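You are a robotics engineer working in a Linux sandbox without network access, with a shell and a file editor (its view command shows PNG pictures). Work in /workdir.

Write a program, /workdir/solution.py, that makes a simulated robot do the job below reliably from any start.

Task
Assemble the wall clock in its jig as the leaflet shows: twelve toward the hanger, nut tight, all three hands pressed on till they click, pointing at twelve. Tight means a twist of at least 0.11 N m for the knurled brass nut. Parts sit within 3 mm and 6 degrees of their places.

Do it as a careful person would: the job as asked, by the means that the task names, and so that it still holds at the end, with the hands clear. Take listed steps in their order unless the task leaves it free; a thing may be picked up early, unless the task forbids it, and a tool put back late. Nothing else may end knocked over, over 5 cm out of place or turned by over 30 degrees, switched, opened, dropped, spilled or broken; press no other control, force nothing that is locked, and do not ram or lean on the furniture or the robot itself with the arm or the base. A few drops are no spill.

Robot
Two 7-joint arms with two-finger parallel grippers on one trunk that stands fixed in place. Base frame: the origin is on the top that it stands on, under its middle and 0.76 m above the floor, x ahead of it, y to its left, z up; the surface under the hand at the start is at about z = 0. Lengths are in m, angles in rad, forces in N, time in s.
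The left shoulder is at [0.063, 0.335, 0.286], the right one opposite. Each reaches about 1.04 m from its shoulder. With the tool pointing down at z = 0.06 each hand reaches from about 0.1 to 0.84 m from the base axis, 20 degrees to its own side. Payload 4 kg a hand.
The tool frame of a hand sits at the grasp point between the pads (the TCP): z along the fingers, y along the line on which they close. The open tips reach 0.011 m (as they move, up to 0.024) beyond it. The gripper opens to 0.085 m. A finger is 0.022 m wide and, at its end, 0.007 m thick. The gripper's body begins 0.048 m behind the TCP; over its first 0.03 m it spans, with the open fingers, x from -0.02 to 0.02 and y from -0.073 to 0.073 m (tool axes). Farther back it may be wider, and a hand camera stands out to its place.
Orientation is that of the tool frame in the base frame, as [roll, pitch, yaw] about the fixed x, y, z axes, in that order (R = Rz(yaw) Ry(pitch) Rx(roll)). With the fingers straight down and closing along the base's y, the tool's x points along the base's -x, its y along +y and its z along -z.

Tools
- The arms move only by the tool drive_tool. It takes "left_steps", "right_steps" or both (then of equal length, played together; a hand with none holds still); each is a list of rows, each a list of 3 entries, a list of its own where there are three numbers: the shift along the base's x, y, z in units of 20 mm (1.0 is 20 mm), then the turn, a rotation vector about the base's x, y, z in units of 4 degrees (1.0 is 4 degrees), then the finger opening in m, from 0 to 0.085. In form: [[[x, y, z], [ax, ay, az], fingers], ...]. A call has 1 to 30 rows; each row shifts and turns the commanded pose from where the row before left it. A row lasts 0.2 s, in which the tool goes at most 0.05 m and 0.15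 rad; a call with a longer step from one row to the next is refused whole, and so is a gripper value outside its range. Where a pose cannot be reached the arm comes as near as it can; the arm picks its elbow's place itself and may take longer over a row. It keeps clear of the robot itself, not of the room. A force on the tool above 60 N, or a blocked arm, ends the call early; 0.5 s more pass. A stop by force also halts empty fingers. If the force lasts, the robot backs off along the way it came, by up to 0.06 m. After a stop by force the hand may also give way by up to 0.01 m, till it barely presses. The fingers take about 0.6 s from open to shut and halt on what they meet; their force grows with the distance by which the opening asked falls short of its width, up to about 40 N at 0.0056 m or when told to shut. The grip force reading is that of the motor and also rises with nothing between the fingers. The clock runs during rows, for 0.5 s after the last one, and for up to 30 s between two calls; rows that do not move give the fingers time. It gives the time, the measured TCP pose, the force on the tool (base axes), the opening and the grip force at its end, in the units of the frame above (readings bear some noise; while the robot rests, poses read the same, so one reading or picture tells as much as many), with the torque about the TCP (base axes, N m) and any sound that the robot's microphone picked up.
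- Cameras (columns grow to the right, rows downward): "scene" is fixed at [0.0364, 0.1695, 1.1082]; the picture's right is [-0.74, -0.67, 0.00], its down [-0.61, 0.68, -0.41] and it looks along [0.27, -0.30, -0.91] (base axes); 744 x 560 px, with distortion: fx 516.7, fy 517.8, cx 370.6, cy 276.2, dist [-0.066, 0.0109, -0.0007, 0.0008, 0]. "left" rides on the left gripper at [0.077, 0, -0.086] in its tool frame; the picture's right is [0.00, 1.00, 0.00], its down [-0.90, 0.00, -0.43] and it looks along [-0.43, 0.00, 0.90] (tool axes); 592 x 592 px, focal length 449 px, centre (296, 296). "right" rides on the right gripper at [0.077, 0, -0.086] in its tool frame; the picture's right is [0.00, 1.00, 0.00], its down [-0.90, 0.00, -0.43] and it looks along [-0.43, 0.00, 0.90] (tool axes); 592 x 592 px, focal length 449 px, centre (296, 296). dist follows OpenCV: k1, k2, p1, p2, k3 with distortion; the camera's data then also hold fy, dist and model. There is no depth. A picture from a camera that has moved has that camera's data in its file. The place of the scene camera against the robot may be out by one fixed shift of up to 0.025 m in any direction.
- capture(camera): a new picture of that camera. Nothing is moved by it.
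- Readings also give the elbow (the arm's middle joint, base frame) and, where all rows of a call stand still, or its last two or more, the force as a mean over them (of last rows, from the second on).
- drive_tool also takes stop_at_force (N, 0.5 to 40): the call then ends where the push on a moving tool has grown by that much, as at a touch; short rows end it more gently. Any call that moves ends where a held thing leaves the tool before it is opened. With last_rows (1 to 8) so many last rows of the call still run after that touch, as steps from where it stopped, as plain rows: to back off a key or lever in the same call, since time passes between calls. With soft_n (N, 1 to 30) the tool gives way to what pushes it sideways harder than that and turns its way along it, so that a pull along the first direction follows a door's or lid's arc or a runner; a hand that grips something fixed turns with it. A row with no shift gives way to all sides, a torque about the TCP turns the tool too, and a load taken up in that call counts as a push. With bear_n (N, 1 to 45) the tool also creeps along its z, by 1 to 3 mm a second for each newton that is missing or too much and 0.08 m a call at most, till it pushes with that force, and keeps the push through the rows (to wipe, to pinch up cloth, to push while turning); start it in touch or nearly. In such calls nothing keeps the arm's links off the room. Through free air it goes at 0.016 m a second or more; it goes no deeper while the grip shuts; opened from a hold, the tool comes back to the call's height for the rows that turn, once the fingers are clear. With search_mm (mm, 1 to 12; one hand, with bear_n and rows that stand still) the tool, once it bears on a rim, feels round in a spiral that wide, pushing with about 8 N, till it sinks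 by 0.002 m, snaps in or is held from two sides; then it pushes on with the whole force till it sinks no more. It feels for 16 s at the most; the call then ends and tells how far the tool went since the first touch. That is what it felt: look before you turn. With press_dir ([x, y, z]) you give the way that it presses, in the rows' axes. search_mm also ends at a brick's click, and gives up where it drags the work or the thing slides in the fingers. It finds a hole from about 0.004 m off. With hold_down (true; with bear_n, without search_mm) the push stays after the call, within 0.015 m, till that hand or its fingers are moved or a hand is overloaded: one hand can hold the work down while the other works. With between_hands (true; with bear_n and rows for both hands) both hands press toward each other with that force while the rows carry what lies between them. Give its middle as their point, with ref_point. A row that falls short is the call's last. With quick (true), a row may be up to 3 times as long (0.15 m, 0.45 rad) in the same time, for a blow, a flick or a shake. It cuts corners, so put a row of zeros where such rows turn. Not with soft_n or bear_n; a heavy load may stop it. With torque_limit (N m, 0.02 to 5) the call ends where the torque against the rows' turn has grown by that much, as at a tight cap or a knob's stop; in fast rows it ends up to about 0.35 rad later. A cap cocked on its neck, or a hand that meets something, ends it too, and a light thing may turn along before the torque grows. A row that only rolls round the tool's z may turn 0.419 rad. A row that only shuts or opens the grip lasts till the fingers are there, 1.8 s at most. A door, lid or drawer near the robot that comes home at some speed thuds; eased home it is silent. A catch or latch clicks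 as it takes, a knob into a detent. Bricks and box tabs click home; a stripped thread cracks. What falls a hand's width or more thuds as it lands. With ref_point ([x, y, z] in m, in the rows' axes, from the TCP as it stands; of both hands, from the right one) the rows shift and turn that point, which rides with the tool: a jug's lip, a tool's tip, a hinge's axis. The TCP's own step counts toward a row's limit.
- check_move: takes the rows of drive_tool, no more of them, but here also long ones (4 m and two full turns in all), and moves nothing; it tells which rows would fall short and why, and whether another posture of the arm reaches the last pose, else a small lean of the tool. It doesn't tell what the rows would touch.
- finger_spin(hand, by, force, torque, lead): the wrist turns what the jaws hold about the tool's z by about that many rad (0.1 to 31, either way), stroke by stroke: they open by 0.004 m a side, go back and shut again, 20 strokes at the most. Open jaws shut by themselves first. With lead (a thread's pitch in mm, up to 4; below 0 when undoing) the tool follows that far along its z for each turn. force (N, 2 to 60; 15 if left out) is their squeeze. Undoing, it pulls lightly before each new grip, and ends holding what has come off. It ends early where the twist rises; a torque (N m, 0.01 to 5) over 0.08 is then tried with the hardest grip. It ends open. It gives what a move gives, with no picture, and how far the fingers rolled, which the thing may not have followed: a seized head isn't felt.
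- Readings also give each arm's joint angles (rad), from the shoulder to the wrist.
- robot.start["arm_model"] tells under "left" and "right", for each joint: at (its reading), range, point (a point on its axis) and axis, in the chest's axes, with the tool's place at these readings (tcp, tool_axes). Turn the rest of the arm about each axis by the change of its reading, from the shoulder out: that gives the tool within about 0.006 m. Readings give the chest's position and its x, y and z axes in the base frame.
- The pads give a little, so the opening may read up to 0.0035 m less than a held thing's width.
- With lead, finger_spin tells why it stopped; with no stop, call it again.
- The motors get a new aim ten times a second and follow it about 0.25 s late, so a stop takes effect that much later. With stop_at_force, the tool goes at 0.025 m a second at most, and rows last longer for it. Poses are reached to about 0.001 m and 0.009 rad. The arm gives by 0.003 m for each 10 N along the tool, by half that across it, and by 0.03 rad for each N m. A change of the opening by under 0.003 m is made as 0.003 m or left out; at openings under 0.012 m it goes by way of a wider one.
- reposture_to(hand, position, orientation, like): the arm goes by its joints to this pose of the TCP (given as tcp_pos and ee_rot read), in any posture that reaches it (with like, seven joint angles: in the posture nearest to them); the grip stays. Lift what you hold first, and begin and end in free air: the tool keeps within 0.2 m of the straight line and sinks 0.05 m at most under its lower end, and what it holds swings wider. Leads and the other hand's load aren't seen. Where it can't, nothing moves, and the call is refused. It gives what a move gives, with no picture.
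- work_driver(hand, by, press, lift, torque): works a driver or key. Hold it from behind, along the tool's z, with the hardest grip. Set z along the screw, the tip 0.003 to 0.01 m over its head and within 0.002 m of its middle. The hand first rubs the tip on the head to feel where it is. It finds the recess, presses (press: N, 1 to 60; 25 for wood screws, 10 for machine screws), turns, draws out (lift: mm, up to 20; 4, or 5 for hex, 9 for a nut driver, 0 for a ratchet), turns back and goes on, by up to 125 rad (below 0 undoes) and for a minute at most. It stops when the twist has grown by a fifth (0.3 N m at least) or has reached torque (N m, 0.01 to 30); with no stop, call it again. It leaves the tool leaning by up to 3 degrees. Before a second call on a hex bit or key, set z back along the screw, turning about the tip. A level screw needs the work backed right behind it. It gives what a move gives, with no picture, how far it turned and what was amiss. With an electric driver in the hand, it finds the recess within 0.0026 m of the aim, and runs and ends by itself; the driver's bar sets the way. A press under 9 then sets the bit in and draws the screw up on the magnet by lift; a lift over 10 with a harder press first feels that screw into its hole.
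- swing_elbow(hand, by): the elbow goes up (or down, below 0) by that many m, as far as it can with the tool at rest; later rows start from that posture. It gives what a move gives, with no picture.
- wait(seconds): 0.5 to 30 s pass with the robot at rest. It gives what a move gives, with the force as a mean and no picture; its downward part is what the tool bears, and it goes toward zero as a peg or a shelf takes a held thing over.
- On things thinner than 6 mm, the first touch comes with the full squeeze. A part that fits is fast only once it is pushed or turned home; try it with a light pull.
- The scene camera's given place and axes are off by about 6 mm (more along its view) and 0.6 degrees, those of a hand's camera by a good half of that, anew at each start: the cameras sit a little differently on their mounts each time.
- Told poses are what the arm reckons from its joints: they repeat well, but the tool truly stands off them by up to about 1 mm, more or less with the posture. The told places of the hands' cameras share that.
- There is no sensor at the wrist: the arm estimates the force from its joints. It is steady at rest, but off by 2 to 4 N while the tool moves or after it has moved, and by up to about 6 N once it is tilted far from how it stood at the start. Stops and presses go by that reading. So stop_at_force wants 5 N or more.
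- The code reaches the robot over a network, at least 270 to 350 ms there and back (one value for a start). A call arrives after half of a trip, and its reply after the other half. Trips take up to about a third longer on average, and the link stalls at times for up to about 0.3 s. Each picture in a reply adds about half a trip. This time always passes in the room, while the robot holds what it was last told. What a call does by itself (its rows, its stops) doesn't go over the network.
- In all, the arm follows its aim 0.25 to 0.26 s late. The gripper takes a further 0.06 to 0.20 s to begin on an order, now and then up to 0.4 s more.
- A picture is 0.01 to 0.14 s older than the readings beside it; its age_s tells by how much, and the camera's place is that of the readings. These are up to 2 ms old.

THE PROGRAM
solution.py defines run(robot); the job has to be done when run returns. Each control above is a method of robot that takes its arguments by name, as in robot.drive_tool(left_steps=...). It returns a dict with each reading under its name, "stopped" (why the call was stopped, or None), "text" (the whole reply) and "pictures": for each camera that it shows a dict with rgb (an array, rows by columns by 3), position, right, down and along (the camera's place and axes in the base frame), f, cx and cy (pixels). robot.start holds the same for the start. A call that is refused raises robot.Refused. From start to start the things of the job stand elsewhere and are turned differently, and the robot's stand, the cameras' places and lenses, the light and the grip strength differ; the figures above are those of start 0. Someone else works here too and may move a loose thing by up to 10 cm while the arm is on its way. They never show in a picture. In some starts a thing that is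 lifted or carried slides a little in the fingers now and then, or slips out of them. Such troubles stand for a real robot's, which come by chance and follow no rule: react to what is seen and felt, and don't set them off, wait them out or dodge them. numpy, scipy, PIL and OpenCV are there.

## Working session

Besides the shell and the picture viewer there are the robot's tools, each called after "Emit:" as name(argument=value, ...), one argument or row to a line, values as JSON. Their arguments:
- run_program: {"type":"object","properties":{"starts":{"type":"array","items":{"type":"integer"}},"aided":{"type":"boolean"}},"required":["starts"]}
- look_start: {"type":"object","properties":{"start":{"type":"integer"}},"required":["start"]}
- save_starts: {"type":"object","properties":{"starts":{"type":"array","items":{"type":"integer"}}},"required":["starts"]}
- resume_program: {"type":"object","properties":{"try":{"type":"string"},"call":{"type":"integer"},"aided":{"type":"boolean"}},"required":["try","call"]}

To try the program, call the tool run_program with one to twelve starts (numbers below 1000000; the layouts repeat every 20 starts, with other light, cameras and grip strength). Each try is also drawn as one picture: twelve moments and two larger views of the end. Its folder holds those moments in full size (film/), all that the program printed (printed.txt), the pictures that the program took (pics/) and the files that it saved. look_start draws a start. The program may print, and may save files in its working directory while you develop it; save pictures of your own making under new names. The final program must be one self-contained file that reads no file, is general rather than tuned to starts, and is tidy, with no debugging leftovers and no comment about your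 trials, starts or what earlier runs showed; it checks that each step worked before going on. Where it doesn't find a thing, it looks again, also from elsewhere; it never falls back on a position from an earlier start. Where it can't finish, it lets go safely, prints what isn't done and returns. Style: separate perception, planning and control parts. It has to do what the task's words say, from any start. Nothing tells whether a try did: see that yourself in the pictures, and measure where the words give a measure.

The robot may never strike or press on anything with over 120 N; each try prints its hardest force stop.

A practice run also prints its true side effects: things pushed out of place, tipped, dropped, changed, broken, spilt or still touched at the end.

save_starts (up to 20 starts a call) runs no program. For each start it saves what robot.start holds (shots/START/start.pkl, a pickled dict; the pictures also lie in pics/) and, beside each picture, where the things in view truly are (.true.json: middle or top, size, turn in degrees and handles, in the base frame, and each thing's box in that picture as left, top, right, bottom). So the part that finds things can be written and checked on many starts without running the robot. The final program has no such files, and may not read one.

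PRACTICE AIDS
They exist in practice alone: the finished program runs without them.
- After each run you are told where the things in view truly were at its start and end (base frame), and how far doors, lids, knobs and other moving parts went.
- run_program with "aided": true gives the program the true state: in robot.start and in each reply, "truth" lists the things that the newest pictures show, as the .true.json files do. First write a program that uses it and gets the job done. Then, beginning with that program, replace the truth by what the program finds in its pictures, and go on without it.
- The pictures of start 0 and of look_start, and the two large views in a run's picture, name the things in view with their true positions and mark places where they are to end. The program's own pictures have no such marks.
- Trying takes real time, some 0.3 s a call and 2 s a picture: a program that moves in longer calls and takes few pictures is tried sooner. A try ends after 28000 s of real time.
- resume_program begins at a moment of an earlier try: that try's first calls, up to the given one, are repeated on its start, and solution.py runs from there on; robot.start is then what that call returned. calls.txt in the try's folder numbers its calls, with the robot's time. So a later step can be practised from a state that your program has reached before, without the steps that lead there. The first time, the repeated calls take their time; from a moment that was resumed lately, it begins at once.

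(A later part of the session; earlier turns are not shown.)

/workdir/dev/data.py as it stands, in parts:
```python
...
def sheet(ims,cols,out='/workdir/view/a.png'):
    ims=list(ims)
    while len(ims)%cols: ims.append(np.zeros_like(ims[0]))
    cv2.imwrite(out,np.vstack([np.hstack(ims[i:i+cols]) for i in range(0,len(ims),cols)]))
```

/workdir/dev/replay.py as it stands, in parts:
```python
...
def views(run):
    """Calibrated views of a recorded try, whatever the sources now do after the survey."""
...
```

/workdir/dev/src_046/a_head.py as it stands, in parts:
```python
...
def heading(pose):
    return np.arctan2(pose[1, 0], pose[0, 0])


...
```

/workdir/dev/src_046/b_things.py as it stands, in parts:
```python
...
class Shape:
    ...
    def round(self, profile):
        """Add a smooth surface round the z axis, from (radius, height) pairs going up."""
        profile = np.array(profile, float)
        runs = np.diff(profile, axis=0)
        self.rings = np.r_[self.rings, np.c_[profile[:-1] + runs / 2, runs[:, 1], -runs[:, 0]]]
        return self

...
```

Emit:
run_program(
  starts=[900,901,902,903,904,905,906,907,908,909,910,911],
)

```text
start 900: the program ran to its end; ended at 701 s after 264 calls; force stops 0; side effects: none; picture: runs/046_start900/film.png
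truly, at the start (base frame, m): rubber gasket middle [0.357, -0.055, 0.054], turned -90.0 degrees; berry clock dial middle [0.305, 0.28, 0.057], turned -55.0 degrees; steel washer middle [0.357, -0.12, 0.053], turned -90.0 degrees; knurled brass nut middle [0.357, -0.182, 0.054], turned -90.0 degrees; hour hand middle [0.26, -0.055, 0.057], turned -90.0 degrees; minute hand middle [0.271, -0.119, 0.057], turned -90.0 degrees; second hand middle [0.271, -0.182, 0.058], turned -90.0 degrees; drying box plug middle [0.42, -0.498, 0.16], turned 180.0 degrees; leaflet middle [0.63, -0.165, 0.373], turned -90.0 degrees; drying box knob middle [0.494, -0.304, 0.08], turned to -35.0 degrees (shut -35.0, open 35.0); drying box door middle [0.501, -0.126, 0.127], turned to 0.0 degrees (shut 0.0, open 110.0); drying box cord middle [0.471, -0.44, 0.031]; clock movement middle [0.318, 0.08, 0.066], turned -90.0 degrees; clock work board middle [0.305, 0.08, 0.03], turned -90.0 degrees; press screw middle [0.72, 0.269, 0.203], turned to 0.0 degrees (shut 0.0, open 1620.0); press ram middle [0.72, 0.25, 0.101], slid to 0.0 (shut 0.0, open 0.036)
truly, at the end (base frame, m): berry clock dial middle [0.305, 0.08, 0.067], turned -89.0 degrees; steel washer middle [0.305, 0.081, 0.066], turned -92.0 degrees; knurled brass nut middle [0.305, 0.08, 0.071], turned -112.0 degrees; hour hand middle [0.323, 0.08, 0.079], turned -90.0 degrees; minute hand middle [0.333, 0.08, 0.085], turned -91.0 degrees; second hand middle [0.334, 0.08, 0.092], turned -90.0 degrees; clock work board middle [0.305, 0.08, 0.03], turned -90.0 degrees; leaflet middle [0.63, -0.165, 0.373], turned -90.0 degrees; drying box door middle [0.501, -0.126, 0.127], turned to 0.0 degrees (shut 0.0, open 110.0)
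truly, parts that move: drying box knob turns from -35 (shut) to 35 (open) degrees: -35 at the start, -35 to -35 on the way, -35 at the end; drying box door turns from 0 (shut) to 110 (open) degrees: 0 at the start, 0 to 0 on the way, 0 at the end; press screw turns from 0 (shut) to 1620 (open) degrees: 0 at the start, 0 to 0 on the way, 0 at the end; press ram slides from 0 (shut) to 36 (open) mm: 0 at the start, 0 to 0 on the way, 0 at the end; press plate slides from 0 (shut) to 14 (open) mm: -0 at the start, -0 to -0 on the way, -0 at the end; kitchen scale tare button slides from 0 (shut) to 2 (open) mm: -0 at the start, -0 to -0 on the way, -0 at the end
The clock is assembled.

start 901: the program ran to its end; ended at 763 s after 289 calls; force stops 0; side effects: none; picture: runs/046_start901/film.png
truly, at the start (base frame, m): rubber gasket middle [0.357, -0.005, 0.054], turned -90.0 degrees; berry clock dial middle [0.305, 0.33, 0.057], turned -55.0 degrees; steel washer middle [0.357, -0.07, 0.053], turned -90.0 degrees; knurled brass nut middle [0.357, -0.132, 0.054], turned -90.0 degrees; hour hand middle [0.26, -0.005, 0.057], turned -90.0 degrees; minute hand middle [0.271, -0.069, 0.057], turned -90.0 degrees; second hand middle [0.271, -0.132, 0.058], turned -90.0 degrees; leaflet middle [0.63, -0.115, 0.373], turned -90.0 degrees; drying box door middle [0.501, -0.076, 0.127], turned to 0.0 degrees (shut 0.0, open 110.0); drying box knob middle [0.494, -0.254, 0.08], turned to -35.0 degrees (shut -35.0, open 35.0); clock movement middle [0.318, 0.13, 0.066], turned -90.0 degrees; drying box plug middle [0.42, -0.448, 0.16], turned 180.0 degrees; clock work board middle [0.305, 0.13, 0.03], turned -90.0 degrees; press screw middle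 [0.72, 0.319, 0.203], turned to 0.0 degrees (shut 0.0, open 1620.0); press ram middle [0.72, 0.3, 0.101], slid to 0.0 (shut 0.0, open 0.036); drying box cord middle [0.471, -0.39, 0.031]
truly, at the end (base frame, m): berry clock dial middle [0.305, 0.131, 0.067], turned -89.0 degrees; steel washer middle [0.305, 0.131, 0.066], turned -93.0 degrees; knurled brass nut middle [0.305, 0.131, 0.071], turned -108.0 degrees; hour hand middle [0.323, 0.13, 0.079], turned -92.0 degrees; minute hand middle [0.333, 0.13, 0.085], turned -92.0 degrees; second hand middle [0.334, 0.13, 0.092], turned -91.0 degrees; clock work board middle [0.305, 0.13, 0.03], turned -90.0 degrees; drying box door middle [0.501, -0.076, 0.127], turned to 0.0 degrees (shut 0.0, open 110.0); leaflet middle [0.63, -0.115, 0.373], turned -90.0 degrees
truly, parts that move: drying box door turns from 0 (shut) to 110 (open) degrees: 0 at the start, 0 to 0 on the way, 0 at the end; drying box knob turns from -35 (shut) to 35 (open) degrees: -35 at the start, -35 to -35 on the way, -35 at the end; press screw turns from 0 (shut) to 1620 (open) degrees: 0 at the start, 0 to 0 on the way, 0 at the end; press ram slides from 0 (shut) to 36 (open) mm: 0 at the start, 0 to 0 on the way, 0 at the end; press plate slides from 0 (shut) to 14 (open) mm: -0 at the start, -0 to -0 on the way, -0 at the end; kitchen scale tare button slides from 0 (shut) to 2 (open) mm: -0 at the start, -0 to -0 on the way, -0 at the end
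The clock is assembled.

start 902: the program ran to its end; ended at 706 s after 266 calls; force stops 0; side effects: none; picture: runs/046_start902/film.png
truly, at the start (base frame, m): rubber gasket middle [0.307, -0.005, 0.054], turned -90.0 degrees; berry clock dial middle [0.255, 0.33, 0.057], turned -55.0 degrees; steel washer middle [0.307, -0.07, 0.053], turned -90.0 degrees; knurled brass nut middle [0.307, -0.132, 0.054], turned -90.0 degrees; hour hand middle [0.21, -0.005, 0.057], turned -90.0 degrees; minute hand middle [0.221, -0.069, 0.057], turned -90.0 degrees; second hand middle [0.221, -0.132, 0.058], turned -90.0 degrees; leaflet middle [0.58, -0.115, 0.373], turned -90.0 degrees; drying box knob middle [0.444, -0.254, 0.08], turned to -35.0 degrees (shut -35.0, open 35.0); drying box door middle [0.451, -0.076, 0.127], turned to 0.0 degrees (shut 0.0, open 110.0); drying box plug middle [0.37, -0.448, 0.16], turned 180.0 degrees; drying box cord middle [0.421, -0.39, 0.031]; clock movement middle [0.268, 0.13, 0.066], turned -90.0 degrees; clock work board middle [0.255, 0.13, 0.03], turned -90.0 degrees; press screw middle [0.67, 0.319, 0.203], turned to 0.0 degrees (shut 0.0, open 1620.0)
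truly, at the end (base frame, m): berry clock dial middle [0.256, 0.13, 0.067], turned -93.0 degrees; steel washer middle [0.256, 0.13, 0.066], turned -96.0 degrees; knurled brass nut middle [0.255, 0.13, 0.071], turned -109.0 degrees; hour hand middle [0.273, 0.129, 0.079], turned -94.0 degrees; minute hand middle [0.283, 0.129, 0.085], turned -92.0 degrees; second hand middle [0.284, 0.13, 0.092], turned -89.0 degrees; clock work board middle [0.255, 0.13, 0.03], turned -90.0 degrees; drying box door middle [0.451, -0.076, 0.127], turned to 0.0 degrees (shut 0.0, open 110.0); leaflet middle [0.58, -0.115, 0.373], turned -90.0 degrees
truly, parts that move: drying box knob turns from -35 (shut) to 35 (open) degrees: -35 at the start, -35 to -35 on the way, -35 at the end; drying box door turns from 0 (shut) to 110 (open) degrees: 0 at the start, 0 to 0 on the way, 0 at the end; press screw turns from 0 (shut) to 1620 (open) degrees: 0 at the start, 0 to 0 on the way, 0 at the end; press ram slides from 0 (shut) to 36 (open) mm: 0 at the start, 0 to 0 on the way, 0 at the end; kitchen scale tare button slides from 0 (shut) to 2 (open) mm: -0 at the start, -0 to -0 on the way, -0 at the end; press plate slides from 0 (shut) to 14 (open) mm: -0 at the start, -0 to -0 on the way, -0 at the end
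The clock is assembled.

start 903: the program ran to its end; ended at 720 s after 274 calls; force stops 0; side effects: none; picture: runs/046_start903/film.png
truly, at the start (base frame, m): rubber gasket middle [0.307, -0.055, 0.054], turned -90.0 degrees; berry clock dial middle [0.255, 0.28, 0.057], turned -55.0 degrees; steel washer middle [0.307, -0.12, 0.053], turned -90.0 degrees; knurled brass nut middle [0.307, -0.182, 0.054], turned -90.0 degrees; hour hand middle [0.211, -0.055, 0.057], turned -90.0 degrees; minute hand middle [0.221, -0.119, 0.057], turned -90.0 degrees; second hand middle [0.222, -0.182, 0.058], turned -90.0 degrees; leaflet middle [0.58, -0.165, 0.373], turned -90.0 degrees; drying box door middle [0.451, -0.126, 0.127], turned to 0.0 degrees (shut 0.0, open 110.0); drying box plug middle [0.37, -0.498, 0.16], turned -180.0 degrees; drying box knob middle [0.444, -0.304, 0.08], turned to -35.0 degrees (shut -35.0, open 35.0); press screw middle [0.67, 0.27, 0.203], turned to 0.0 degrees (shut 0.0, open 1620.0); drying box cord middle [0.422, -0.44, 0.031]; clock movement middle [0.268, 0.08, 0.066], turned -90.0 degrees; press ram middle [0.67, 0.25, 0.101], slid to 0.0 (shut 0.0, open 0.036); clock work board middle [0.255, 0.08, 0.03], turned -90.0 degrees
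truly, at the end (base frame, m): berry clock dial middle [0.255, 0.081, 0.067], turned -88.0 degrees; steel washer middle [0.255, 0.081, 0.066], turned -90.0 degrees; knurled brass nut middle [0.255, 0.08, 0.071], turned -109.0 degrees; hour hand middle [0.273, 0.08, 0.079], turned -90.0 degrees; minute hand middle [0.283, 0.081, 0.085], turned -90.0 degrees; second hand middle [0.284, 0.081, 0.092], turned -89.0 degrees; clock work board middle [0.255, 0.08, 0.03], turned -90.0 degrees; leaflet middle [0.58, -0.165, 0.373], turned -90.0 degrees; drying box door middle [0.451, -0.126, 0.127], turned to 0.0 degrees (shut 0.0, open 110.0)
truly, parts that move: drying box door turns from 0 (shut) to 110 (open) degrees: 0 at the start, 0 to 0 on the way, 0 at the end; drying box knob turns from -35 (shut) to 35 (open) degrees: -35 at the start, -35 to -35 on the way, -35 at the end; press screw turns from 0 (shut) to 1620 (open) degrees: 0 at the start, 0 to 0 on the way, 0 at the end; press ram slides from 0 (shut) to 36 (open) mm: 0 at the start, 0 to 0 on the way, 0 at the end; press plate slides from 0 (shut) to 14 (open) mm: -0 at the start, -0 to -0 on the way, -0 at the end
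The clock is assembled.

start 904: the program ran to its end; ended at 725 s after 266 calls; force stops 0; side effects: none; picture: runs/046_start904/film.png
truly, at the start (base frame, m): rubber gasket middle [0.307, -0.005, 0.054], turned -90.0 degrees; berry clock dial middle [0.255, 0.33, 0.057], turned -55.0 degrees; steel washer middle [0.307, -0.07, 0.053], turned -90.0 degrees; knurled brass nut middle [0.307, -0.132, 0.054], turned -90.0 degrees; hour hand middle [0.21, -0.005, 0.057], turned -90.0 degrees; minute hand middle [0.221, -0.069, 0.057], turned -90.0 degrees; second hand middle [0.221, -0.132, 0.058], turned -90.0 degrees; leaflet middle [0.58, -0.115, 0.373], turned -90.0 degrees; drying box door middle [0.451, -0.076, 0.127], turned to 0.0 degrees (shut 0.0, open 110.0); drying box knob middle [0.444, -0.254, 0.08], turned to -35.0 degrees (shut -35.0, open 35.0); drying box plug middle [0.37, -0.448, 0.16], turned 180.0 degrees; clock movement middle [0.268, 0.13, 0.066], turned -90.0 degrees; press screw middle [0.67, 0.319, 0.203], turned to 0.0 degrees (shut 0.0, open 1620.0); clock work board middle [0.255, 0.13, 0.03], turned -90.0 degrees; drying box cord middle [0.421, -0.39, 0.031]; press plate middle [0.67, 0.3, 0.069], slid to -0.0 (shut 0.0, open 0.014)
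truly, at the end (base frame, m): berry clock dial middle [0.255, 0.131, 0.067], turned -92.0 degrees; steel washer middle [0.255, 0.131, 0.066], turned -95.0 degrees; knurled brass nut middle [0.255, 0.13, 0.071], turned -112.0 degrees; hour hand middle [0.272, 0.13, 0.079], turned -93.0 degrees; minute hand middle [0.283, 0.13, 0.085], turned -91.0 degrees; second hand middle [0.283, 0.13, 0.092], turned -91.0 degrees; clock work board middle [0.255, 0.13, 0.03], turned -90.0 degrees; drying box door middle [0.451, -0.076, 0.127], turned to 0.0 degrees (shut 0.0, open 110.0); leaflet middle [0.58, -0.115, 0.373], turned -90.0 degrees
truly, parts that move: drying box door turns from 0 (shut) to 110 (open) degrees: 0 at the start, 0 to 0 on the way, 0 at the end; drying box knob turns from -35 (shut) to 35 (open) degrees: -35 at the start, -35 to -35 on the way, -35 at the end; press screw turns from 0 (shut) to 1620 (open) degrees: 0 at the start, 0 to 0 on the way, 0 at the end; press plate slides from 0 (shut) to 14 (open) mm: -0 at the start, -0 to -0 on the way, -0 at the end; kitchen scale tare button slides from 0 (shut) to 2 (open) mm: -0 at the start, -0 to -0 on the way, -0 at the end
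The clock is assembled.

start 905: the program ran to its end; ended at 760 s after 284 calls; force stops 0; side effects: none; picture: runs/046_start905/film.png
truly, at the start (base frame, m): rubber gasket middle [0.357, -0.005, 0.054], turned -90.0 degrees; berry clock dial middle [0.305, 0.33, 0.057], turned -55.0 degrees; steel washer middle [0.357, -0.07, 0.053], turned -90.0 degrees; knurled brass nut middle [0.357, -0.132, 0.054], turned -90.0 degrees; hour hand middle [0.26, -0.005, 0.057], turned -90.0 degrees; minute hand middle [0.271, -0.069, 0.057], turned -90.0 degrees; second hand middle [0.271, -0.132, 0.058], turned -90.0 degrees; leaflet middle [0.63, -0.115, 0.373], turned -90.0 degrees; drying box door middle [0.501, -0.076, 0.127], turned to 0.0 degrees (shut 0.0, open 110.0); drying box knob middle [0.494, -0.254, 0.08], turned to -35.0 degrees (shut -35.0, open 35.0); clock movement middle [0.318, 0.13, 0.066], turned -90.0 degrees; drying box plug middle [0.42, -0.448, 0.16], turned 180.0 degrees; clock work board middle [0.305, 0.13, 0.03], turned -90.0 degrees; press screw middle [0.72, 0.319, 0.203], turned to 0.0 degrees (shut 0.0, open 1620.0); drying box cord middle [0.471, -0.39, 0.031]; press ram middle [0.72, 0.3, 0.101], slid to 0.0 (shut 0.0, open 0.036)
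truly, at the end (base frame, m): berry clock dial middle [0.304, 0.13, 0.067], turned -89.0 degrees; steel washer middle [0.305, 0.13, 0.066], turned -92.0 degrees; knurled brass nut middle [0.305, 0.13, 0.071], turned -106.0 degrees; hour hand middle [0.323, 0.13, 0.079], turned -91.0 degrees; minute hand middle [0.333, 0.13, 0.085], turned -90.0 degrees; second hand middle [0.334, 0.131, 0.092], turned -90.0 degrees; clock work board middle [0.305, 0.13, 0.03], turned -90.0 degrees; drying box door middle [0.501, -0.076, 0.127], turned to 0.0 degrees (shut 0.0, open 110.0); leaflet middle [0.63, -0.115, 0.373], turned -90.0 degrees
truly, parts that move: drying box door turns from 0 (shut) to 110 (open) degrees: 0 at the start, 0 to 0 on the way, 0 at the end; drying box knob turns from -35 (shut) to 35 (open) degrees: -35 at the start, -35 to -35 on the way, -35 at the end; press screw turns from 0 (shut) to 1620 (open) degrees: 0 at the start, 0 to 0 on the way, 0 at the end; press ram slides from 0 (shut) to 36 (open) mm: 0 at the start, 0 to 0 on the way, 0 at the end; press plate slides from 0 (shut) to 14 (open) mm: -0 at the start, -0 to -0 on the way, -0 at the end; kitchen scale tare button slides from 0 (shut) to 2 (open) mm: -0 at the start, -0 to -0 on the way, -0 at the end
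The clock is assembled.

start 906: the program ran to its end; ended at 711 s after 262 calls; force stops 0; side effects: none; picture: runs/046_start906/film.png
truly, at the start (base frame, m): rubber gasket middle [0.307, -0.005, 0.054], turned -90.0 degrees; berry clock dial middle [0.255, 0.33, 0.057], turned -55.0 degrees; steel washer middle [0.307, -0.07, 0.053], turned -90.0 degrees; knurled brass nut middle [0.307, -0.132, 0.054], turned -90.0 degrees; hour hand middle [0.211, -0.005, 0.057], turned -90.0 degrees; minute hand middle [0.221, -0.069, 0.057], turned -90.0 degrees; second hand middle [0.222, -0.132, 0.058], turned -90.0 degrees; leaflet middle [0.58, -0.115, 0.373], turned -90.0 degrees; drying box door middle [0.451, -0.076, 0.127], turned to 0.0 degrees (shut 0.0, open 110.0); press screw middle [0.67, 0.32, 0.203], turned to 0.0 degrees (shut 0.0, open 1620.0); drying box knob middle [0.444, -0.254, 0.08], turned to -35.0 degrees (shut -35.0, open 35.0); clock movement middle [0.268, 0.13, 0.066], turned -90.0 degrees; press ram middle [0.67, 0.3, 0.101], slid to 0.0 (shut 0.0, open 0.036); clock work board middle [0.255, 0.13, 0.03], turned -90.0 degrees; press plate middle [0.67, 0.3, 0.069], slid to -0.0 (shut 0.0, open 0.014); drying box cord middle [0.422, -0.39, 0.031]
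truly, at the end (base frame, m): berry clock dial middle [0.255, 0.129, 0.067], turned -91.0 degrees; steel washer middle [0.255, 0.129, 0.066], turned -94.0 degrees; knurled brass nut middle [0.255, 0.13, 0.071], turned -110.0 degrees; hour hand middle [0.273, 0.129, 0.079], turned -91.0 degrees; minute hand middle [0.283, 0.13, 0.085], turned -89.0 degrees; second hand middle [0.284, 0.129, 0.092], turned -90.0 degrees; clock work board middle [0.255, 0.13, 0.03], turned -90.0 degrees; leaflet middle [0.58, -0.115, 0.373], turned -90.0 degrees; drying box door middle [0.451, -0.076, 0.127], turned to 0.0 degrees (shut 0.0, open 110.0)
truly, parts that move: drying box door turns from 0 (shut) to 110 (open) degrees: 0 at the start, 0 to 0 on the way, 0 at the end; press screw turns from 0 (shut) to 1620 (open) degrees: 0 at the start, 0 to 0 on the way, 0 at the end; drying box knob turns from -35 (shut) to 35 (open) degrees: -35 at the start, -35 to -35 on the way, -35 at the end; press ram slides from 0 (shut) to 36 (open) mm: 0 at the start, 0 to 0 on the way, 0 at the end; press plate slides from 0 (shut) to 14 (open) mm: -0 at the start, -0 to -0 on the way, -0 at the end; kitchen scale tare button slides from 0 (shut) to 2 (open) mm: -0 at the start, -0 to -0 on the way, -0 at the end
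The clock is assembled.

start 907: the program ran to its end; ended at 785 s after 296 calls; force stops 0; side effects: none; picture: runs/046_start907/film.png
truly, at the start (base frame, m): rubber gasket middle [0.307, -0.005, 0.054], turned -90.0 degrees; berry clock dial middle [0.255, 0.33, 0.057], turned -55.0 degrees; steel washer middle [0.307, -0.07, 0.053], turned -90.0 degrees; knurled brass nut middle [0.307, -0.132, 0.054], turned -90.0 degrees; hour hand middle [0.21, -0.005, 0.057], turned -90.0 degrees; minute hand middle [0.221, -0.069, 0.057], turned -90.0 degrees; second hand middle [0.221, -0.132, 0.058], turned -90.0 degrees; leaflet middle [0.58, -0.115, 0.373], turned -90.0 degrees; drying box door middle [0.451, -0.076, 0.127], turned to 0.0 degrees (shut 0.0, open 110.0); drying box knob middle [0.444, -0.254, 0.08], turned to -35.0 degrees (shut -35.0, open 35.0); clock movement middle [0.268, 0.13, 0.066], turned -90.0 degrees; drying box plug middle [0.37, -0.448, 0.16], turned 180.0 degrees; clock work board middle [0.255, 0.13, 0.03], turned -90.0 degrees; press screw middle [0.67, 0.319, 0.203], turned to 0.0 degrees (shut 0.0, open 1620.0); drying box cord middle [0.421, -0.39, 0.031]
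truly, at the end (base frame, m): berry clock dial middle [0.255, 0.131, 0.067], turned -90.0 degrees; steel washer middle [0.255, 0.131, 0.066], turned -94.0 degrees; knurled brass nut middle [0.255, 0.13, 0.071], turned -111.0 degrees; hour hand middle [0.272, 0.13, 0.079], turned -90.0 degrees; minute hand middle [0.283, 0.13, 0.085], turned -91.0 degrees; second hand middle [0.283, 0.13, 0.092], turned -90.0 degrees; clock work board middle [0.255, 0.13, 0.03], turned -90.0 degrees; drying box door middle [0.451, -0.076, 0.127], turned to 0.0 degrees (shut 0.0, open 110.0); leaflet middle [0.58, -0.115, 0.373], turned -90.0 degrees
truly, parts that move: drying box door turns from 0 (shut) to 110 (open) degrees: 0 at the start, 0 to 0 on the way, 0 at the end; drying box knob turns from -35 (shut) to 35 (open) degrees: -35 at the start, -35 to -35 on the way, -35 at the end; press screw turns from 0 (shut) to 1620 (open) degrees: 0 at the start, 0 to 0 on the way, 0 at the end; kitchen scale tare button slides from 0 (shut) to 2 (open) mm: -0 at the start, -0 to -0 on the way, -0 at the end; press plate slides from 0 (shut) to 14 (open) mm: -0 at the start, -0 to -0 on the way, -0 at the end
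The clock is assembled.

start 908: the program ran to its end; ended at 729 s after 277 calls; force stops 0; side effects: none; picture: runs/046_start908/film.png
truly, at the start (base frame, m): rubber gasket middle [0.307, -0.005, 0.054], turned -90.0 degrees; berry clock dial middle [0.255, 0.33, 0.057], turned -55.0 degrees; steel washer middle [0.307, -0.07, 0.053], turned -90.0 degrees; knurled brass nut middle [0.307, -0.132, 0.054], turned -90.0 degrees; hour hand middle [0.21, -0.005, 0.057], turned -90.0 degrees; minute hand middle [0.221, -0.069, 0.057], turned -90.0 degrees; second hand middle [0.221, -0.132, 0.058], turned -90.0 degrees; leaflet middle [0.58, -0.115, 0.373], turned -90.0 degrees; drying box door middle [0.451, -0.076, 0.127], turned to 0.0 degrees (shut 0.0, open 110.0); press screw middle [0.67, 0.319, 0.203], turned to 0.0 degrees (shut 0.0, open 1620.0); drying box knob middle [0.444, -0.254, 0.08], turned to -35.0 degrees (shut -35.0, open 35.0); press ram middle [0.67, 0.3, 0.101], slid to 0.0 (shut 0.0, open 0.036); drying box plug middle [0.37, -0.448, 0.16], turned 180.0 degrees; press plate middle [0.67, 0.3, 0.069], slid to -0.0 (shut 0.0, open 0.014); drying box cord middle [0.421, -0.39, 0.031]; clock movement middle [0.268, 0.13, 0.066], turned -90.0 degrees
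truly, at the end (base frame, m): berry clock dial middle [0.256, 0.13, 0.067], turned -91.0 degrees; steel washer middle [0.256, 0.129, 0.066], turned -92.0 degrees; knurled brass nut middle [0.255, 0.129, 0.071], turned -108.0 degrees; hour hand middle [0.273, 0.129, 0.079], turned -91.0 degrees; minute hand middle [0.283, 0.129, 0.085], turned -91.0 degrees; second hand middle [0.284, 0.13, 0.092], turned -89.0 degrees; clock work board middle [0.255, 0.13, 0.03], turned -90.0 degrees; leaflet middle [0.58, -0.115, 0.373], turned -90.0 degrees; drying box door middle [0.451, -0.076, 0.127], turned to 0.0 degrees (shut 0.0, open 110.0)
truly, parts that move: drying box door turns from 0 (shut) to 110 (open) degrees: 0 at the start, 0 to 0 on the way, 0 at the end; press screw turns from 0 (shut) to 1620 (open) degrees: 0 at the start, 0 to 0 on the way, 0 at the end; drying box knob turns from -35 (shut) to 35 (open) degrees: -35 at the start, -35 to -35 on the way, -35 at the end; press ram slides from 0 (shut) to 36 (open) mm: 0 at the start, 0 to 0 on the way, 0 at the end; press plate slides from 0 (shut) to 14 (open) mm: -0 at the start, -0 to -0 on the way, -0 at the end
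The clock is assembled.

start 909: the program ran to its end; ended at 740 s after 276 calls; force stops 0; side effects: none; picture: runs/046_start909/film.png
truly, at the start (base frame, m): rubber gasket middle [0.307, -0.005, 0.054], turned -90.0 degrees; berry clock dial middle [0.255, 0.33, 0.057], turned -55.0 degrees; steel washer middle [0.307, -0.07, 0.053], turned -90.0 degrees; knurled brass nut middle [0.307, -0.132, 0.054], turned -90.0 degrees; hour hand middle [0.21, -0.005, 0.057], turned -90.0 degrees; minute hand middle [0.221, -0.069, 0.057], turned -90.0 degrees; second hand middle [0.221, -0.132, 0.058], turned -90.0 degrees; leaflet middle [0.58, -0.115, 0.373], turned -90.0 degrees; drying box door middle [0.451, -0.076, 0.127], turned to 0.0 degrees (shut 0.0, open 110.0); drying box knob middle [0.444, -0.254, 0.08], turned to -35.0 degrees (shut -35.0, open 35.0); drying box plug middle [0.37, -0.448, 0.16], turned 180.0 degrees; clock movement middle [0.268, 0.13, 0.066], turned -90.0 degrees; drying box cord middle [0.421, -0.39, 0.031]; clock work board middle [0.255, 0.13, 0.03], turned -90.0 degrees; press screw middle [0.67, 0.319, 0.203], turned to 0.0 degrees (shut 0.0, open 1620.0)
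truly, at the end (base frame, m): berry clock dial middle [0.256, 0.131, 0.067], turned -88.0 degrees; steel washer middle [0.255, 0.131, 0.066], turned -92.0 degrees; knurled brass nut middle [0.255, 0.13, 0.071], turned -110.0 degrees; hour hand middle [0.272, 0.13, 0.079], turned -90.0 degrees; minute hand middle [0.283, 0.131, 0.085], turned -89.0 degrees; second hand middle [0.283, 0.13, 0.092], turned -90.0 degrees; clock work board middle [0.255, 0.13, 0.03], turned -90.0 degrees; drying box door middle [0.451, -0.076, 0.127], turned to 0.0 degrees (shut 0.0, open 110.0); leaflet middle [0.58, -0.115, 0.373], turned -90.0 degrees
truly, parts that move: drying box door turns from 0 (shut) to 110 (open) degrees: 0 at the start, 0 to 0 on the way, 0 at the end; drying box knob turns from -35 (shut) to 35 (open) degrees: -35 at the start, -35 to -35 on the way, -35 at the end; press screw turns from 0 (shut) to 1620 (open) degrees: 0 at the start, 0 to 0 on the way, 0 at the end; press ram slides from 0 (shut) to 36 (open) mm: 0 at the start, 0 to 0 on the way, 0 at the end; kitchen scale tare button slides from 0 (shut) to 2 (open) mm: -0 at the start, -0 to -0 on the way, -0 at the end; press plate slides from 0 (shut) to 14 (open) mm: -0 at the start, -0 to -0 on the way, -0 at the end
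The clock is assembled.

start 910: the program ran to its end; ended at 777 s after 305 calls; force stops 0; side effects: none; picture: runs/046_start910/film.png
truly, at the start (base frame, m): rubber gasket middle [0.357, -0.055, 0.054], turned -90.0 degrees; berry clock dial middle [0.305, 0.28, 0.057], turned -55.0 degrees; steel washer middle [0.357, -0.12, 0.053], turned -90.0 degrees; knurled brass nut middle [0.357, -0.182, 0.054], turned -90.0 degrees; hour hand middle [0.26, -0.055, 0.057], turned -90.0 degrees; minute hand middle [0.271, -0.119, 0.057], turned -90.0 degrees; second hand middle [0.271, -0.182, 0.058], turned -90.0 degrees; drying box knob middle [0.494, -0.304, 0.08], turned to -35.0 degrees (shut -35.0, open 35.0); drying box plug middle [0.42, -0.498, 0.16], turned 180.0 degrees; leaflet middle [0.63, -0.165, 0.373], turned -90.0 degrees; drying box door middle [0.501, -0.126, 0.127], turned to 0.0 degrees (shut 0.0, open 110.0); drying box cord middle [0.471, -0.44, 0.031]; clock movement middle [0.318, 0.08, 0.066], turned -90.0 degrees; clock work board middle [0.305, 0.08, 0.03], turned -90.0 degrees; press screw middle [0.72, 0.269, 0.203], turned to 0.0 degrees (shut 0.0, open 1620.0); press ram middle [0.72, 0.25, 0.101], slid to 0.0 (shut 0.0, open 0.036)
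truly, at the end (base frame, m): berry clock dial middle [0.305, 0.081, 0.067], turned -90.0 degrees; steel washer middle [0.306, 0.08, 0.066], turned -92.0 degrees; knurled brass nut middle [0.306, 0.08, 0.071], turned -111.0 degrees; hour hand middle [0.323, 0.081, 0.079], turned -90.0 degrees; minute hand middle [0.334, 0.08, 0.085], turned -91.0 degrees; second hand middle [0.334, 0.08, 0.092], turned -91.0 degrees; clock work board middle [0.305, 0.08, 0.03], turned -90.0 degrees; leaflet middle [0.63, -0.165, 0.373], turned -90.0 degrees; drying box door middle [0.501, -0.126, 0.127], turned to 0.0 degrees (shut 0.0, open 110.0)
truly, parts that move: drying box knob turns from -35 (shut) to 35 (open) degrees: -35 at the start, -35 to -35 on the way, -35 at the end; drying box door turns from 0 (shut) to 110 (open) degrees: 0 at the start, 0 to 0 on the way, 0 at the end; press screw turns from 0 (shut) to 1620 (open) degrees: 0 at the start, 0 to 0 on the way, 0 at the end; press ram slides from 0 (shut) to 36 (open) mm: 0 at the start, 0 to 0 on the way, 0 at the end; press plate slides from 0 (shut) to 14 (open) mm: -0 at the start, -0 to -0 on the way, -0 at the end; kitchen scale tare button slides from 0 (shut) to 2 (open) mm: -0 at the start, -0 to -0 on the way, -0 at the end
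The clock is assembled.

start 911: the program ran to its end; ended at 713 s after 263 calls; force stops 0; side effects: none; picture: runs/046_start911/film.png
truly, at the start (base frame, m): rubber gasket middle [0.357, -0.005, 0.054], turned -90.0 degrees; berry clock dial middle [0.305, 0.33, 0.057], turned -55.0 degrees; steel washer middle [0.357, -0.07, 0.053], turned -90.0 degrees; knurled brass nut middle [0.357, -0.132, 0.054], turned -90.0 degrees; hour hand middle [0.26, -0.005, 0.057], turned -90.0 degrees; minute hand middle [0.271, -0.069, 0.057], turned -90.0 degrees; second hand middle [0.271, -0.132, 0.058], turned -90.0 degrees; leaflet middle [0.63, -0.115, 0.373], turned -90.0 degrees; drying box door middle [0.501, -0.076, 0.127], turned to 0.0 degrees (shut 0.0, open 110.0); drying box knob middle [0.494, -0.254, 0.08], turned to -35.0 degrees (shut -35.0, open 35.0); drying box plug middle [0.42, -0.448, 0.16], turned 180.0 degrees; clock movement middle [0.318, 0.13, 0.066], turned -90.0 degrees; press screw middle [0.72, 0.319, 0.203], turned to 0.0 degrees (shut 0.0, open 1620.0); clock work board middle [0.305, 0.13, 0.03], turned -90.0 degrees; drying box cord middle [0.471, -0.39, 0.031]; press ram middle [0.72, 0.3, 0.101], slid to 0.0 (shut 0.0, open 0.036)
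truly, at the end (base frame, m): berry clock dial middle [0.304, 0.13, 0.067], turned -92.0 degrees; steel washer middle [0.305, 0.131, 0.066], turned -95.0 degrees; knurled brass nut middle [0.305, 0.13, 0.071], turned -108.0 degrees; hour hand middle [0.322, 0.13, 0.079], turned -92.0 degrees; minute hand middle [0.333, 0.13, 0.085], turned -91.0 degrees; second hand middle [0.333, 0.129, 0.092], turned -92.0 degrees; clock work board middle [0.305, 0.13, 0.03], turned -90.0 degrees; drying box door middle [0.501, -0.076, 0.127], turned to 0.0 degrees (shut 0.0, open 110.0); leaflet middle [0.63, -0.115, 0.373], turned -90.0 degrees
truly, parts that move: drying box door turns from 0 (shut) to 110 (open) degrees: 0 at the start, 0 to 0 on the way, 0 at the end; drying box knob turns from -35 (shut) to 35 (open) degrees: -35 at the start, -35 to -35 on the way, -35 at the end; press screw turns from 0 (shut) to 1620 (open) degrees: 0 at the start, 0 to 0 on the way, 0 at the end; press ram slides from 0 (shut) to 36 (open) mm: 0 at the start, 0 to 0 on the way, 0 at the end; press plate slides from 0 (shut) to 14 (open) mm: -0 at the start, -0 to -0 on the way, -0 at the end; kitchen scale tare button slides from 0 (shut) to 2 (open) mm: -0 at the start, -0 to -0 on the way, -0 at the end
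The clock is assembled.
```

```bash
cd /workdir; for d in runs/046_start*; do echo "== $d"; grep -E ">>|held|feel|grasp|set down|tipped|drag|end cpu" $d/dbg.txt | grep -v "feel 24\|feel 34" | cut -c1-150 | grep -vE "feel 5 short (1[0-9]|[1-9])\.[0-9] F.*XXXX" | grep -E ">>|held|grasp|set down|tipped|drag|end cpu" | head -14; done
```

```text
== runs/046_start900
[107 c63 p21]  held dial [0.9 0.3 0.9] [ 0.8  0.7 -0.6] 
[701 c264 p68] >> The clock is assembled.
[701 c264 p68] end cpu 53
== runs/046_start901
[108 c63 p21]  held dial [ 0.5 -0.   1.6] [0.9 0.1 0.1] 
[715 c264 p67]  held second hand [ 5.2 -0.   0.9] [ 1.3 -4.6  0.2] 
[717 c266 p68]  held second hand [6.5 0.  0.9] [-1.  -5.8 -0.2] 
[762 c289 p73] >> The clock is assembled.
[762 c289 p73] end cpu 60
== runs/046_start902
[110 c65 p21]  held dial [ 0.8 -0.1  2.1] [ 2.   0.6 -0.3] 
[705 c266 p66] >> The clock is assembled.
[705 c266 p66] end cpu 52
== runs/046_start903
[83 c47 p16]  held gasket [ 0.   0.  -3.8] [ 0.1 -0.5 -0. ] 
[87 c51 p18]  held gasket [-0.1  0.  -3.6] [ 0.2 -0.6 -0.1] 
[122 c70 p23]  held dial [0.7 0.2 1.1] [ 0.6 -0.  -0.5] 
[667 c247 p64]  held second hand [5.7 0.1 0.6] [ 1.1 -4.8  0.4] 
[669 c249 p65]  held second hand [-7.2 -0.2  0.7] [-0.5  5.2 -0.2] 
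[720 c274 p70] >> The clock is assembled.
[720 c274 p70] end cpu 56
== runs/046_start904
[116 c65 p21]  held dial [0.4 0.3 1.2] [0.7 0.1 0. ] 
[154 c83 p27]  held washer [-0.3  0.2  0. ] [-2.7  0.2  0.2] 
[162 c85 p28]  held washer [-0.7  0.1 -0.1] [-0.8 -1.2  0.2] 
[205 c106 p34]  held nut [-0.9  0.  -0. ] [-0.4 -0.3 -0. ] 
[552 c182 p46]  held hour hand [-0.1  0.   2.4] [0.2 1.8 0.1] 
[724 c266 p66] >> The clock is assembled.
[724 c266 p66] end cpu 54
== runs/046_start905
[109 c63 p21]  held dial [0.5 0.2 0.8] [ 0.7 -0.  -0.2] 
[760 c284 p71] >> The clock is assembled.
[760 c284 p71] end cpu 60
== runs/046_start906
[116 c65 p21]  held dial [0.5 0.  1.9] [ 2.2  0.7 -0.1] 
[710 c262 p66] >> The clock is assembled.
[710 c262 p66] end cpu 55
== runs/046_start907
[113 c66 p21]  held dial [-0.1  0.4  1.1] [ 0.4 -0.2  0.2] 
[150 c84 p27]  held washer [-0.   0.2  0.1] [ 2.8  0.1 -0.2] 
[785 c296 p73] >> The clock is assembled.
[785 c296 p73] end cpu 62
== runs/046_start908
[75 c45 p15]  held gasket [-0.5 -0.3 -0.1] [ 2.  -0.3  0. ] 
[115 c65 p21]  held dial [ 1.1 -0.1  0.8] [ 1.1  0.9 -0.4] 
[729 c277 p69] >> The clock is assembled.
[729 c277 p69] end cpu 53
== runs/046_start909
[74 c45 p15]  held gasket [-0.5 -0.2 -0.1] [ 2.  -0.   0.1] 
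[739 c276 p72] >> The clock is assembled.
[739 c276 p72] end cpu 63
== runs/046_start910
[113 c65 p22]  held dial [ 0.4 -0.2  1.5] [ 1.  -0.1 -2.2] 
[143 c82 p27]  held washer [-0.2  0.2  0.1] [-2.7 -0.4  0.4] 
[151 c84 p28]  held washer [ 0.1 -0.  -2.8] [-3.2  0.2  0.1] 
[156 c88 p30]  held washer [-0.   0.1 -2.6] [-2.8  0.8  0.1] 
[192 c107 p35]   !! drive_tool stopped in row 5 (left hand): the held thing left the tool; the commanded pose is now the measured one [] [0.3279, -0.1
[192 c107 p35] >> nut: stopped in row 5 (left hand): the held thing left the tool; the commanded pose is now the measured one; trying again
[729 c282 p76]  held second hand [ 0.1 -0.1 -2.3] [-0.1  2.5  0.1] 
[776 c305 p80] >> The clock is assembled.
[776 c305 p80] end cpu 66
== runs/046_start911
[69 c43 p15]  held gasket [ 0.7 -0.   0.2] [ 1.  -0.4  0.1] 
[108 c63 p21]  held dial [ 1.9 -0.2  4.3] [ 2.9  1.2 -1.4] 
[157 c87 p29]  held washer [-0.5  0.   0. ] [ 2.4  0.1 -0.2] 
[538 c182 p47]  held hour hand [1.3 0.  0.2] [-0.1  0.6 -0.1] 
[713 c263 p68] >> The clock is assembled.
[713 c263 p68] end cpu 56
```

View /workdir/runs/046_start902/film.png

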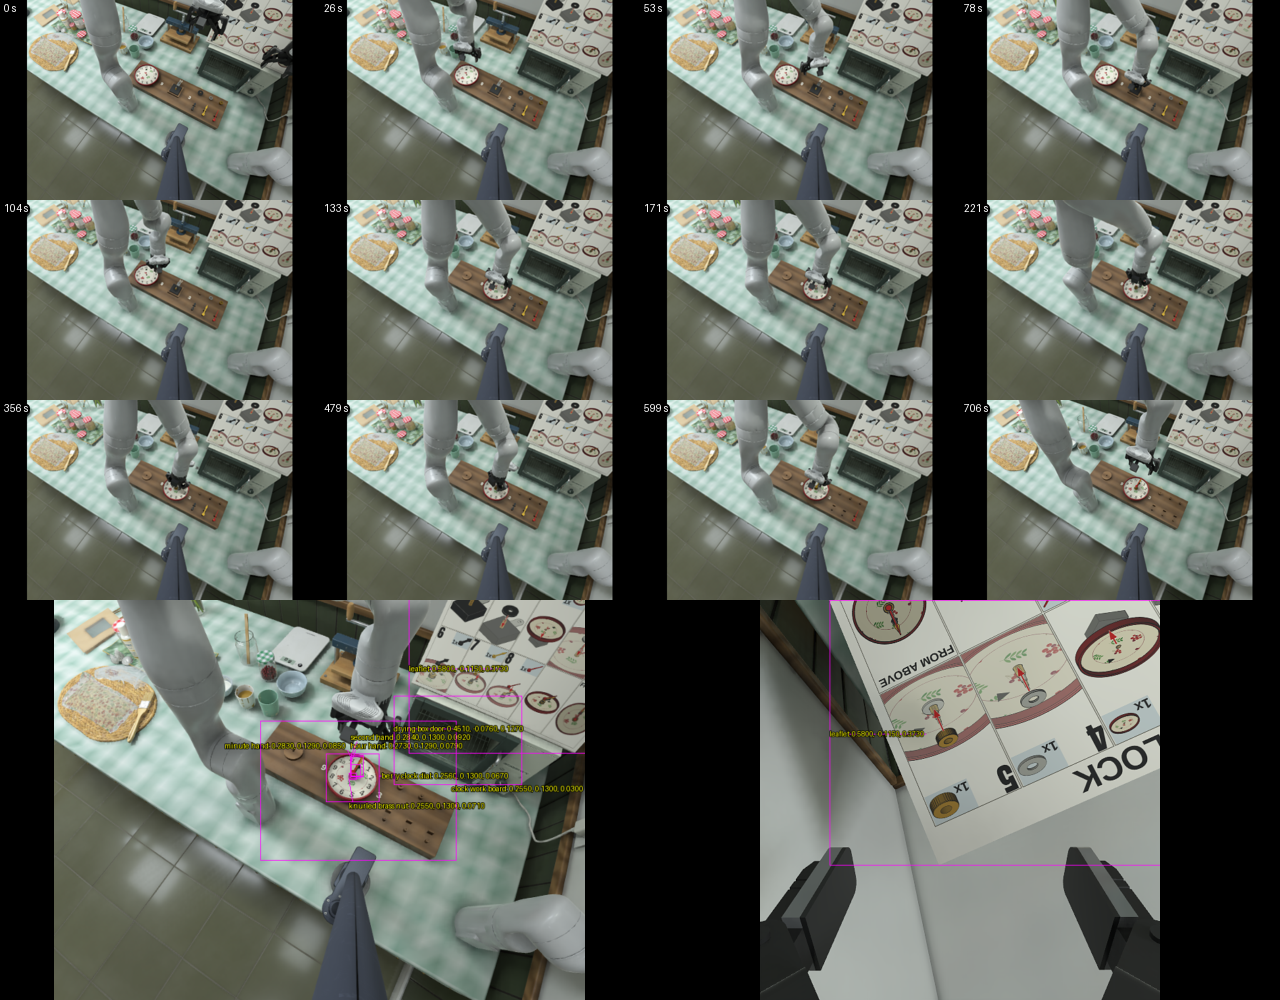

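```bash
cd /workdir; tail -n 18 runs/046_start901/dbg.txt | cut -c1-170; echo; tail -n 16 runs/046_start903/dbg.txt | cut -c1-170; grep -h "held second" runs/04[0-4]_start*/dbg.txt runs/03[5-9]_start*/dbg.txt | cut -c1-120 | awk '{print}' | head -50; cat > dev/t36.py <<'E'
from replay import *
def show(p): return '%s t%s h%.1f'%(p[:3,3].round(1),np.degrees(np.arctan2(p[:2,2],p[2,2])).round(),np.degrees(heading(p)))
ims=[]
for run,ks in [('046_start901',(67,68,69,70)),('046_start903',(64,65,66,67))]:
    A,get=views(run)
    for k in ks:
        v=get(k); im=(255*(v.rgb[:,:,::-1]/255)**0.7).astype(np.uint8)[230:592,116:476].copy()
        ims.append(cv2.resize(im,(320,320)))
sheet(ims,4)
E
cd dev; python t36.py
```

```text
[632 c223 p55] shaft 304.66 128.70
[632 c223 p55]  confirm hour hand 2 [304.9 128.9  75.4] t[-0. -1.] h-1.6 0.44 
[668 c241 p61] shaft 304.66 128.70
[668 c241 p61]  confirm minute hand 2 [304.4 128.7  82.8] t[6. 0.] h-0.3 0.56 
[679 c246 p61]   !! drive_tool stopped in row 12 (left hand): the force on the tool changed by as much as was asked; the commanded pose now lies on the row's line, as far
[679 c246 p61]   feel 24 short 13.7 F [1.1, 0.3, 2.0]
[691 c252 p63] shaft 304.66 128.70
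[691 c252 p63]  confirm minute hand 2 [304.9 128.8  81.5] t[-0.  1.] h-1.6 0.54 
[715 c264 p67]  held second hand [ 5.2 -0.   0.9] [ 1.3 -4.6  0.2] 
[717 c266 p68]  held second hand [6.5 0.  0.9] [-1.  -5.8 -0.2] 
[736 c276 p71] shaft 304.66 128.70
[736 c276 p71]  confirm second hand 2 [304.8 128.9  89.1] t[4. 0.] h-1.0 0.46 
[747 c281 p71]   !! drive_tool stopped in row 12 (left hand): the force on the tool changed by as much as was asked; the commanded pose now lies on the row's line, as far
[747 c281 p71]   feel 24 short 13.9 F [0.4, 0.5, 2.9]
[758 c287 p73] shaft 304.66 128.70
[758 c287 p73]  confirm second hand 2 [305.  129.2  87.2] t[0. 1.] h-1.0 0.53 
[762 c289 p73] >> The clock is assembled.
[762 c289 p73] end cpu 60

[620 c224 p58]  confirm minute hand 2 [254.4  78.7  83. ] t[6. 0.] h0.2 0.53 
[632 c229 p58]   !! drive_tool stopped in row 13 (left hand): the force on the tool changed by as much as was asked; the commanded pose now lies on the row's line, as far
[632 c229 p58]   feel 24 short 13.6 F [2.8, -1.2, 1.8]
[643 c235 p60] shaft 255.30 78.92
[643 c235 p60]  confirm minute hand 2 [254.9  78.8  81.7] t[0. 1.] h0.0 0.51 
[667 c247 p64]  held second hand [5.7 0.1 0.6] [ 1.1 -4.8  0.4] 
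[669 c249 p65]  held second hand [-7.2 -0.2  0.7] [-0.5  5.2 -0.2] 
[688 c259 p68] shaft 255.30 78.92
[688 c259 p68]  confirm second hand 2 [254.7  79.3  88.5] t[4. 1.] h0.5 0.49 
[699 c264 p68]   !! drive_tool stopped in row 12 (left hand): the force on the tool changed by as much as was asked; the commanded pose now lies on the row's line, as far
[699 c264 p68]   feel 24 short 13.9 F [0.3, -1.7, 3.0]
[706 c268 p68]   home left
[715 c272 p70] shaft 255.30 78.92
[715 c272 p70]  confirm second hand 2 [255.   79.5  88. ] t[1. 2.] h0.9 0.50 
[720 c274 p70] >> The clock is assembled.
[720 c274 p70] end cpu 56
[672 c247 p64]  held second hand [-0.9  0.2 -0.1] [ 0.  -0.1  0. ]  TRUE [ 243.5 -231. ] z62 h0 t0
[672 c239 p61]  held second hand [-0.1 -0.7 -0. ] [ 0.3 -1.6 -0. ]  TRUE [ 192.5 -132. ] z63 h0 t0
[649 c240 p62]  held second hand [0.2 0.1 0.1] [0.6 3.9 0.1]  TRUE [304.5  81. ] z98 h0 t0
[678 c242 p62]  held second hand [ 0.1 -0.   0.1] [-0.1  3.6 -0. ]  TRUE [255.5 129.5] z98 h1 t0
[1088 c391 p107]  held second hand [-0.4  0.3 -0.1] [-0.3 -1.9  0.5]  TRUE [ 192.5 -182. ] z63 h0 t0
[864 c321 p87]  held second hand [0.2 0.1 0.1] [0.3 3.8 0.2]  TRUE [255.5 130.5] z97 h1 t1
[796 c292 p78]  held second hand [0.1 0.1 0.1] [-0.6  4.1 -0. ]  TRUE [254.5 131. ] z99 h0 t1
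[1271 c461 p124]  held second hand [0.5 0.5 0.1] [-0.6  0.1  0.8]  TRUE [ 272.5 -107. ] z43 h-2 t2
[859 c303 p80]  held second hand [ 1.1 -0.   0.1] [-0.4 -0.7 -0.2]  TRUE [233.5 -58. ] z42 h0 t1
[913 c329 p84]  held second hand [0.7 0.1 0.2] [-0.2  1.  -0.3]  TRUE [ 192.5 -132. ] z60 h0 t0
[615 c213 p58]  held second hand [ 5.6 -0.   0.9] [0.1 3.  0.2] 
[618 c215 p59]  held second hand [ 0.  -0.   0.1] [0.2 4.6 0.1] 
[659 c239 p66]  held second hand [0.1 0.3 0.1] [-0.3  4.   0.2] 
[621 c214 p58]  held second hand [ 0.4 -0.7  0.1] [ 0.1 -0.9  0.3] 
[826 c309 p83]  held second hand [0.2 0.  0.1] [ 0.2  4.1 -0.1]  TRUE [255.5 129.5] z99 h1 t0
[882 c346 p91]  held second hand [0.2 0.1 0.1] [-0.2  3.8  0.2]  TRUE [255.5 131. ] z98 h0 t2
[741 c263 p73]  held second hand [-0.6  0.7  0. ] [-0.4  0.2  0.5]  TRUE [ 242.5 -132. ] z62 h0 t0
[801 c289 p81]  held second hand [-0.9  0.  -0.1] [ 0.1 -1.   0.6]  TRUE [281.6 -56. ] z43 h-4 t2
[807 c291 p82]  held second hand [ 1.  -0.1  0.2] [-0.3  3.6 -0.1]  TRUE [303.5  79. ] z99 h0 t1
```

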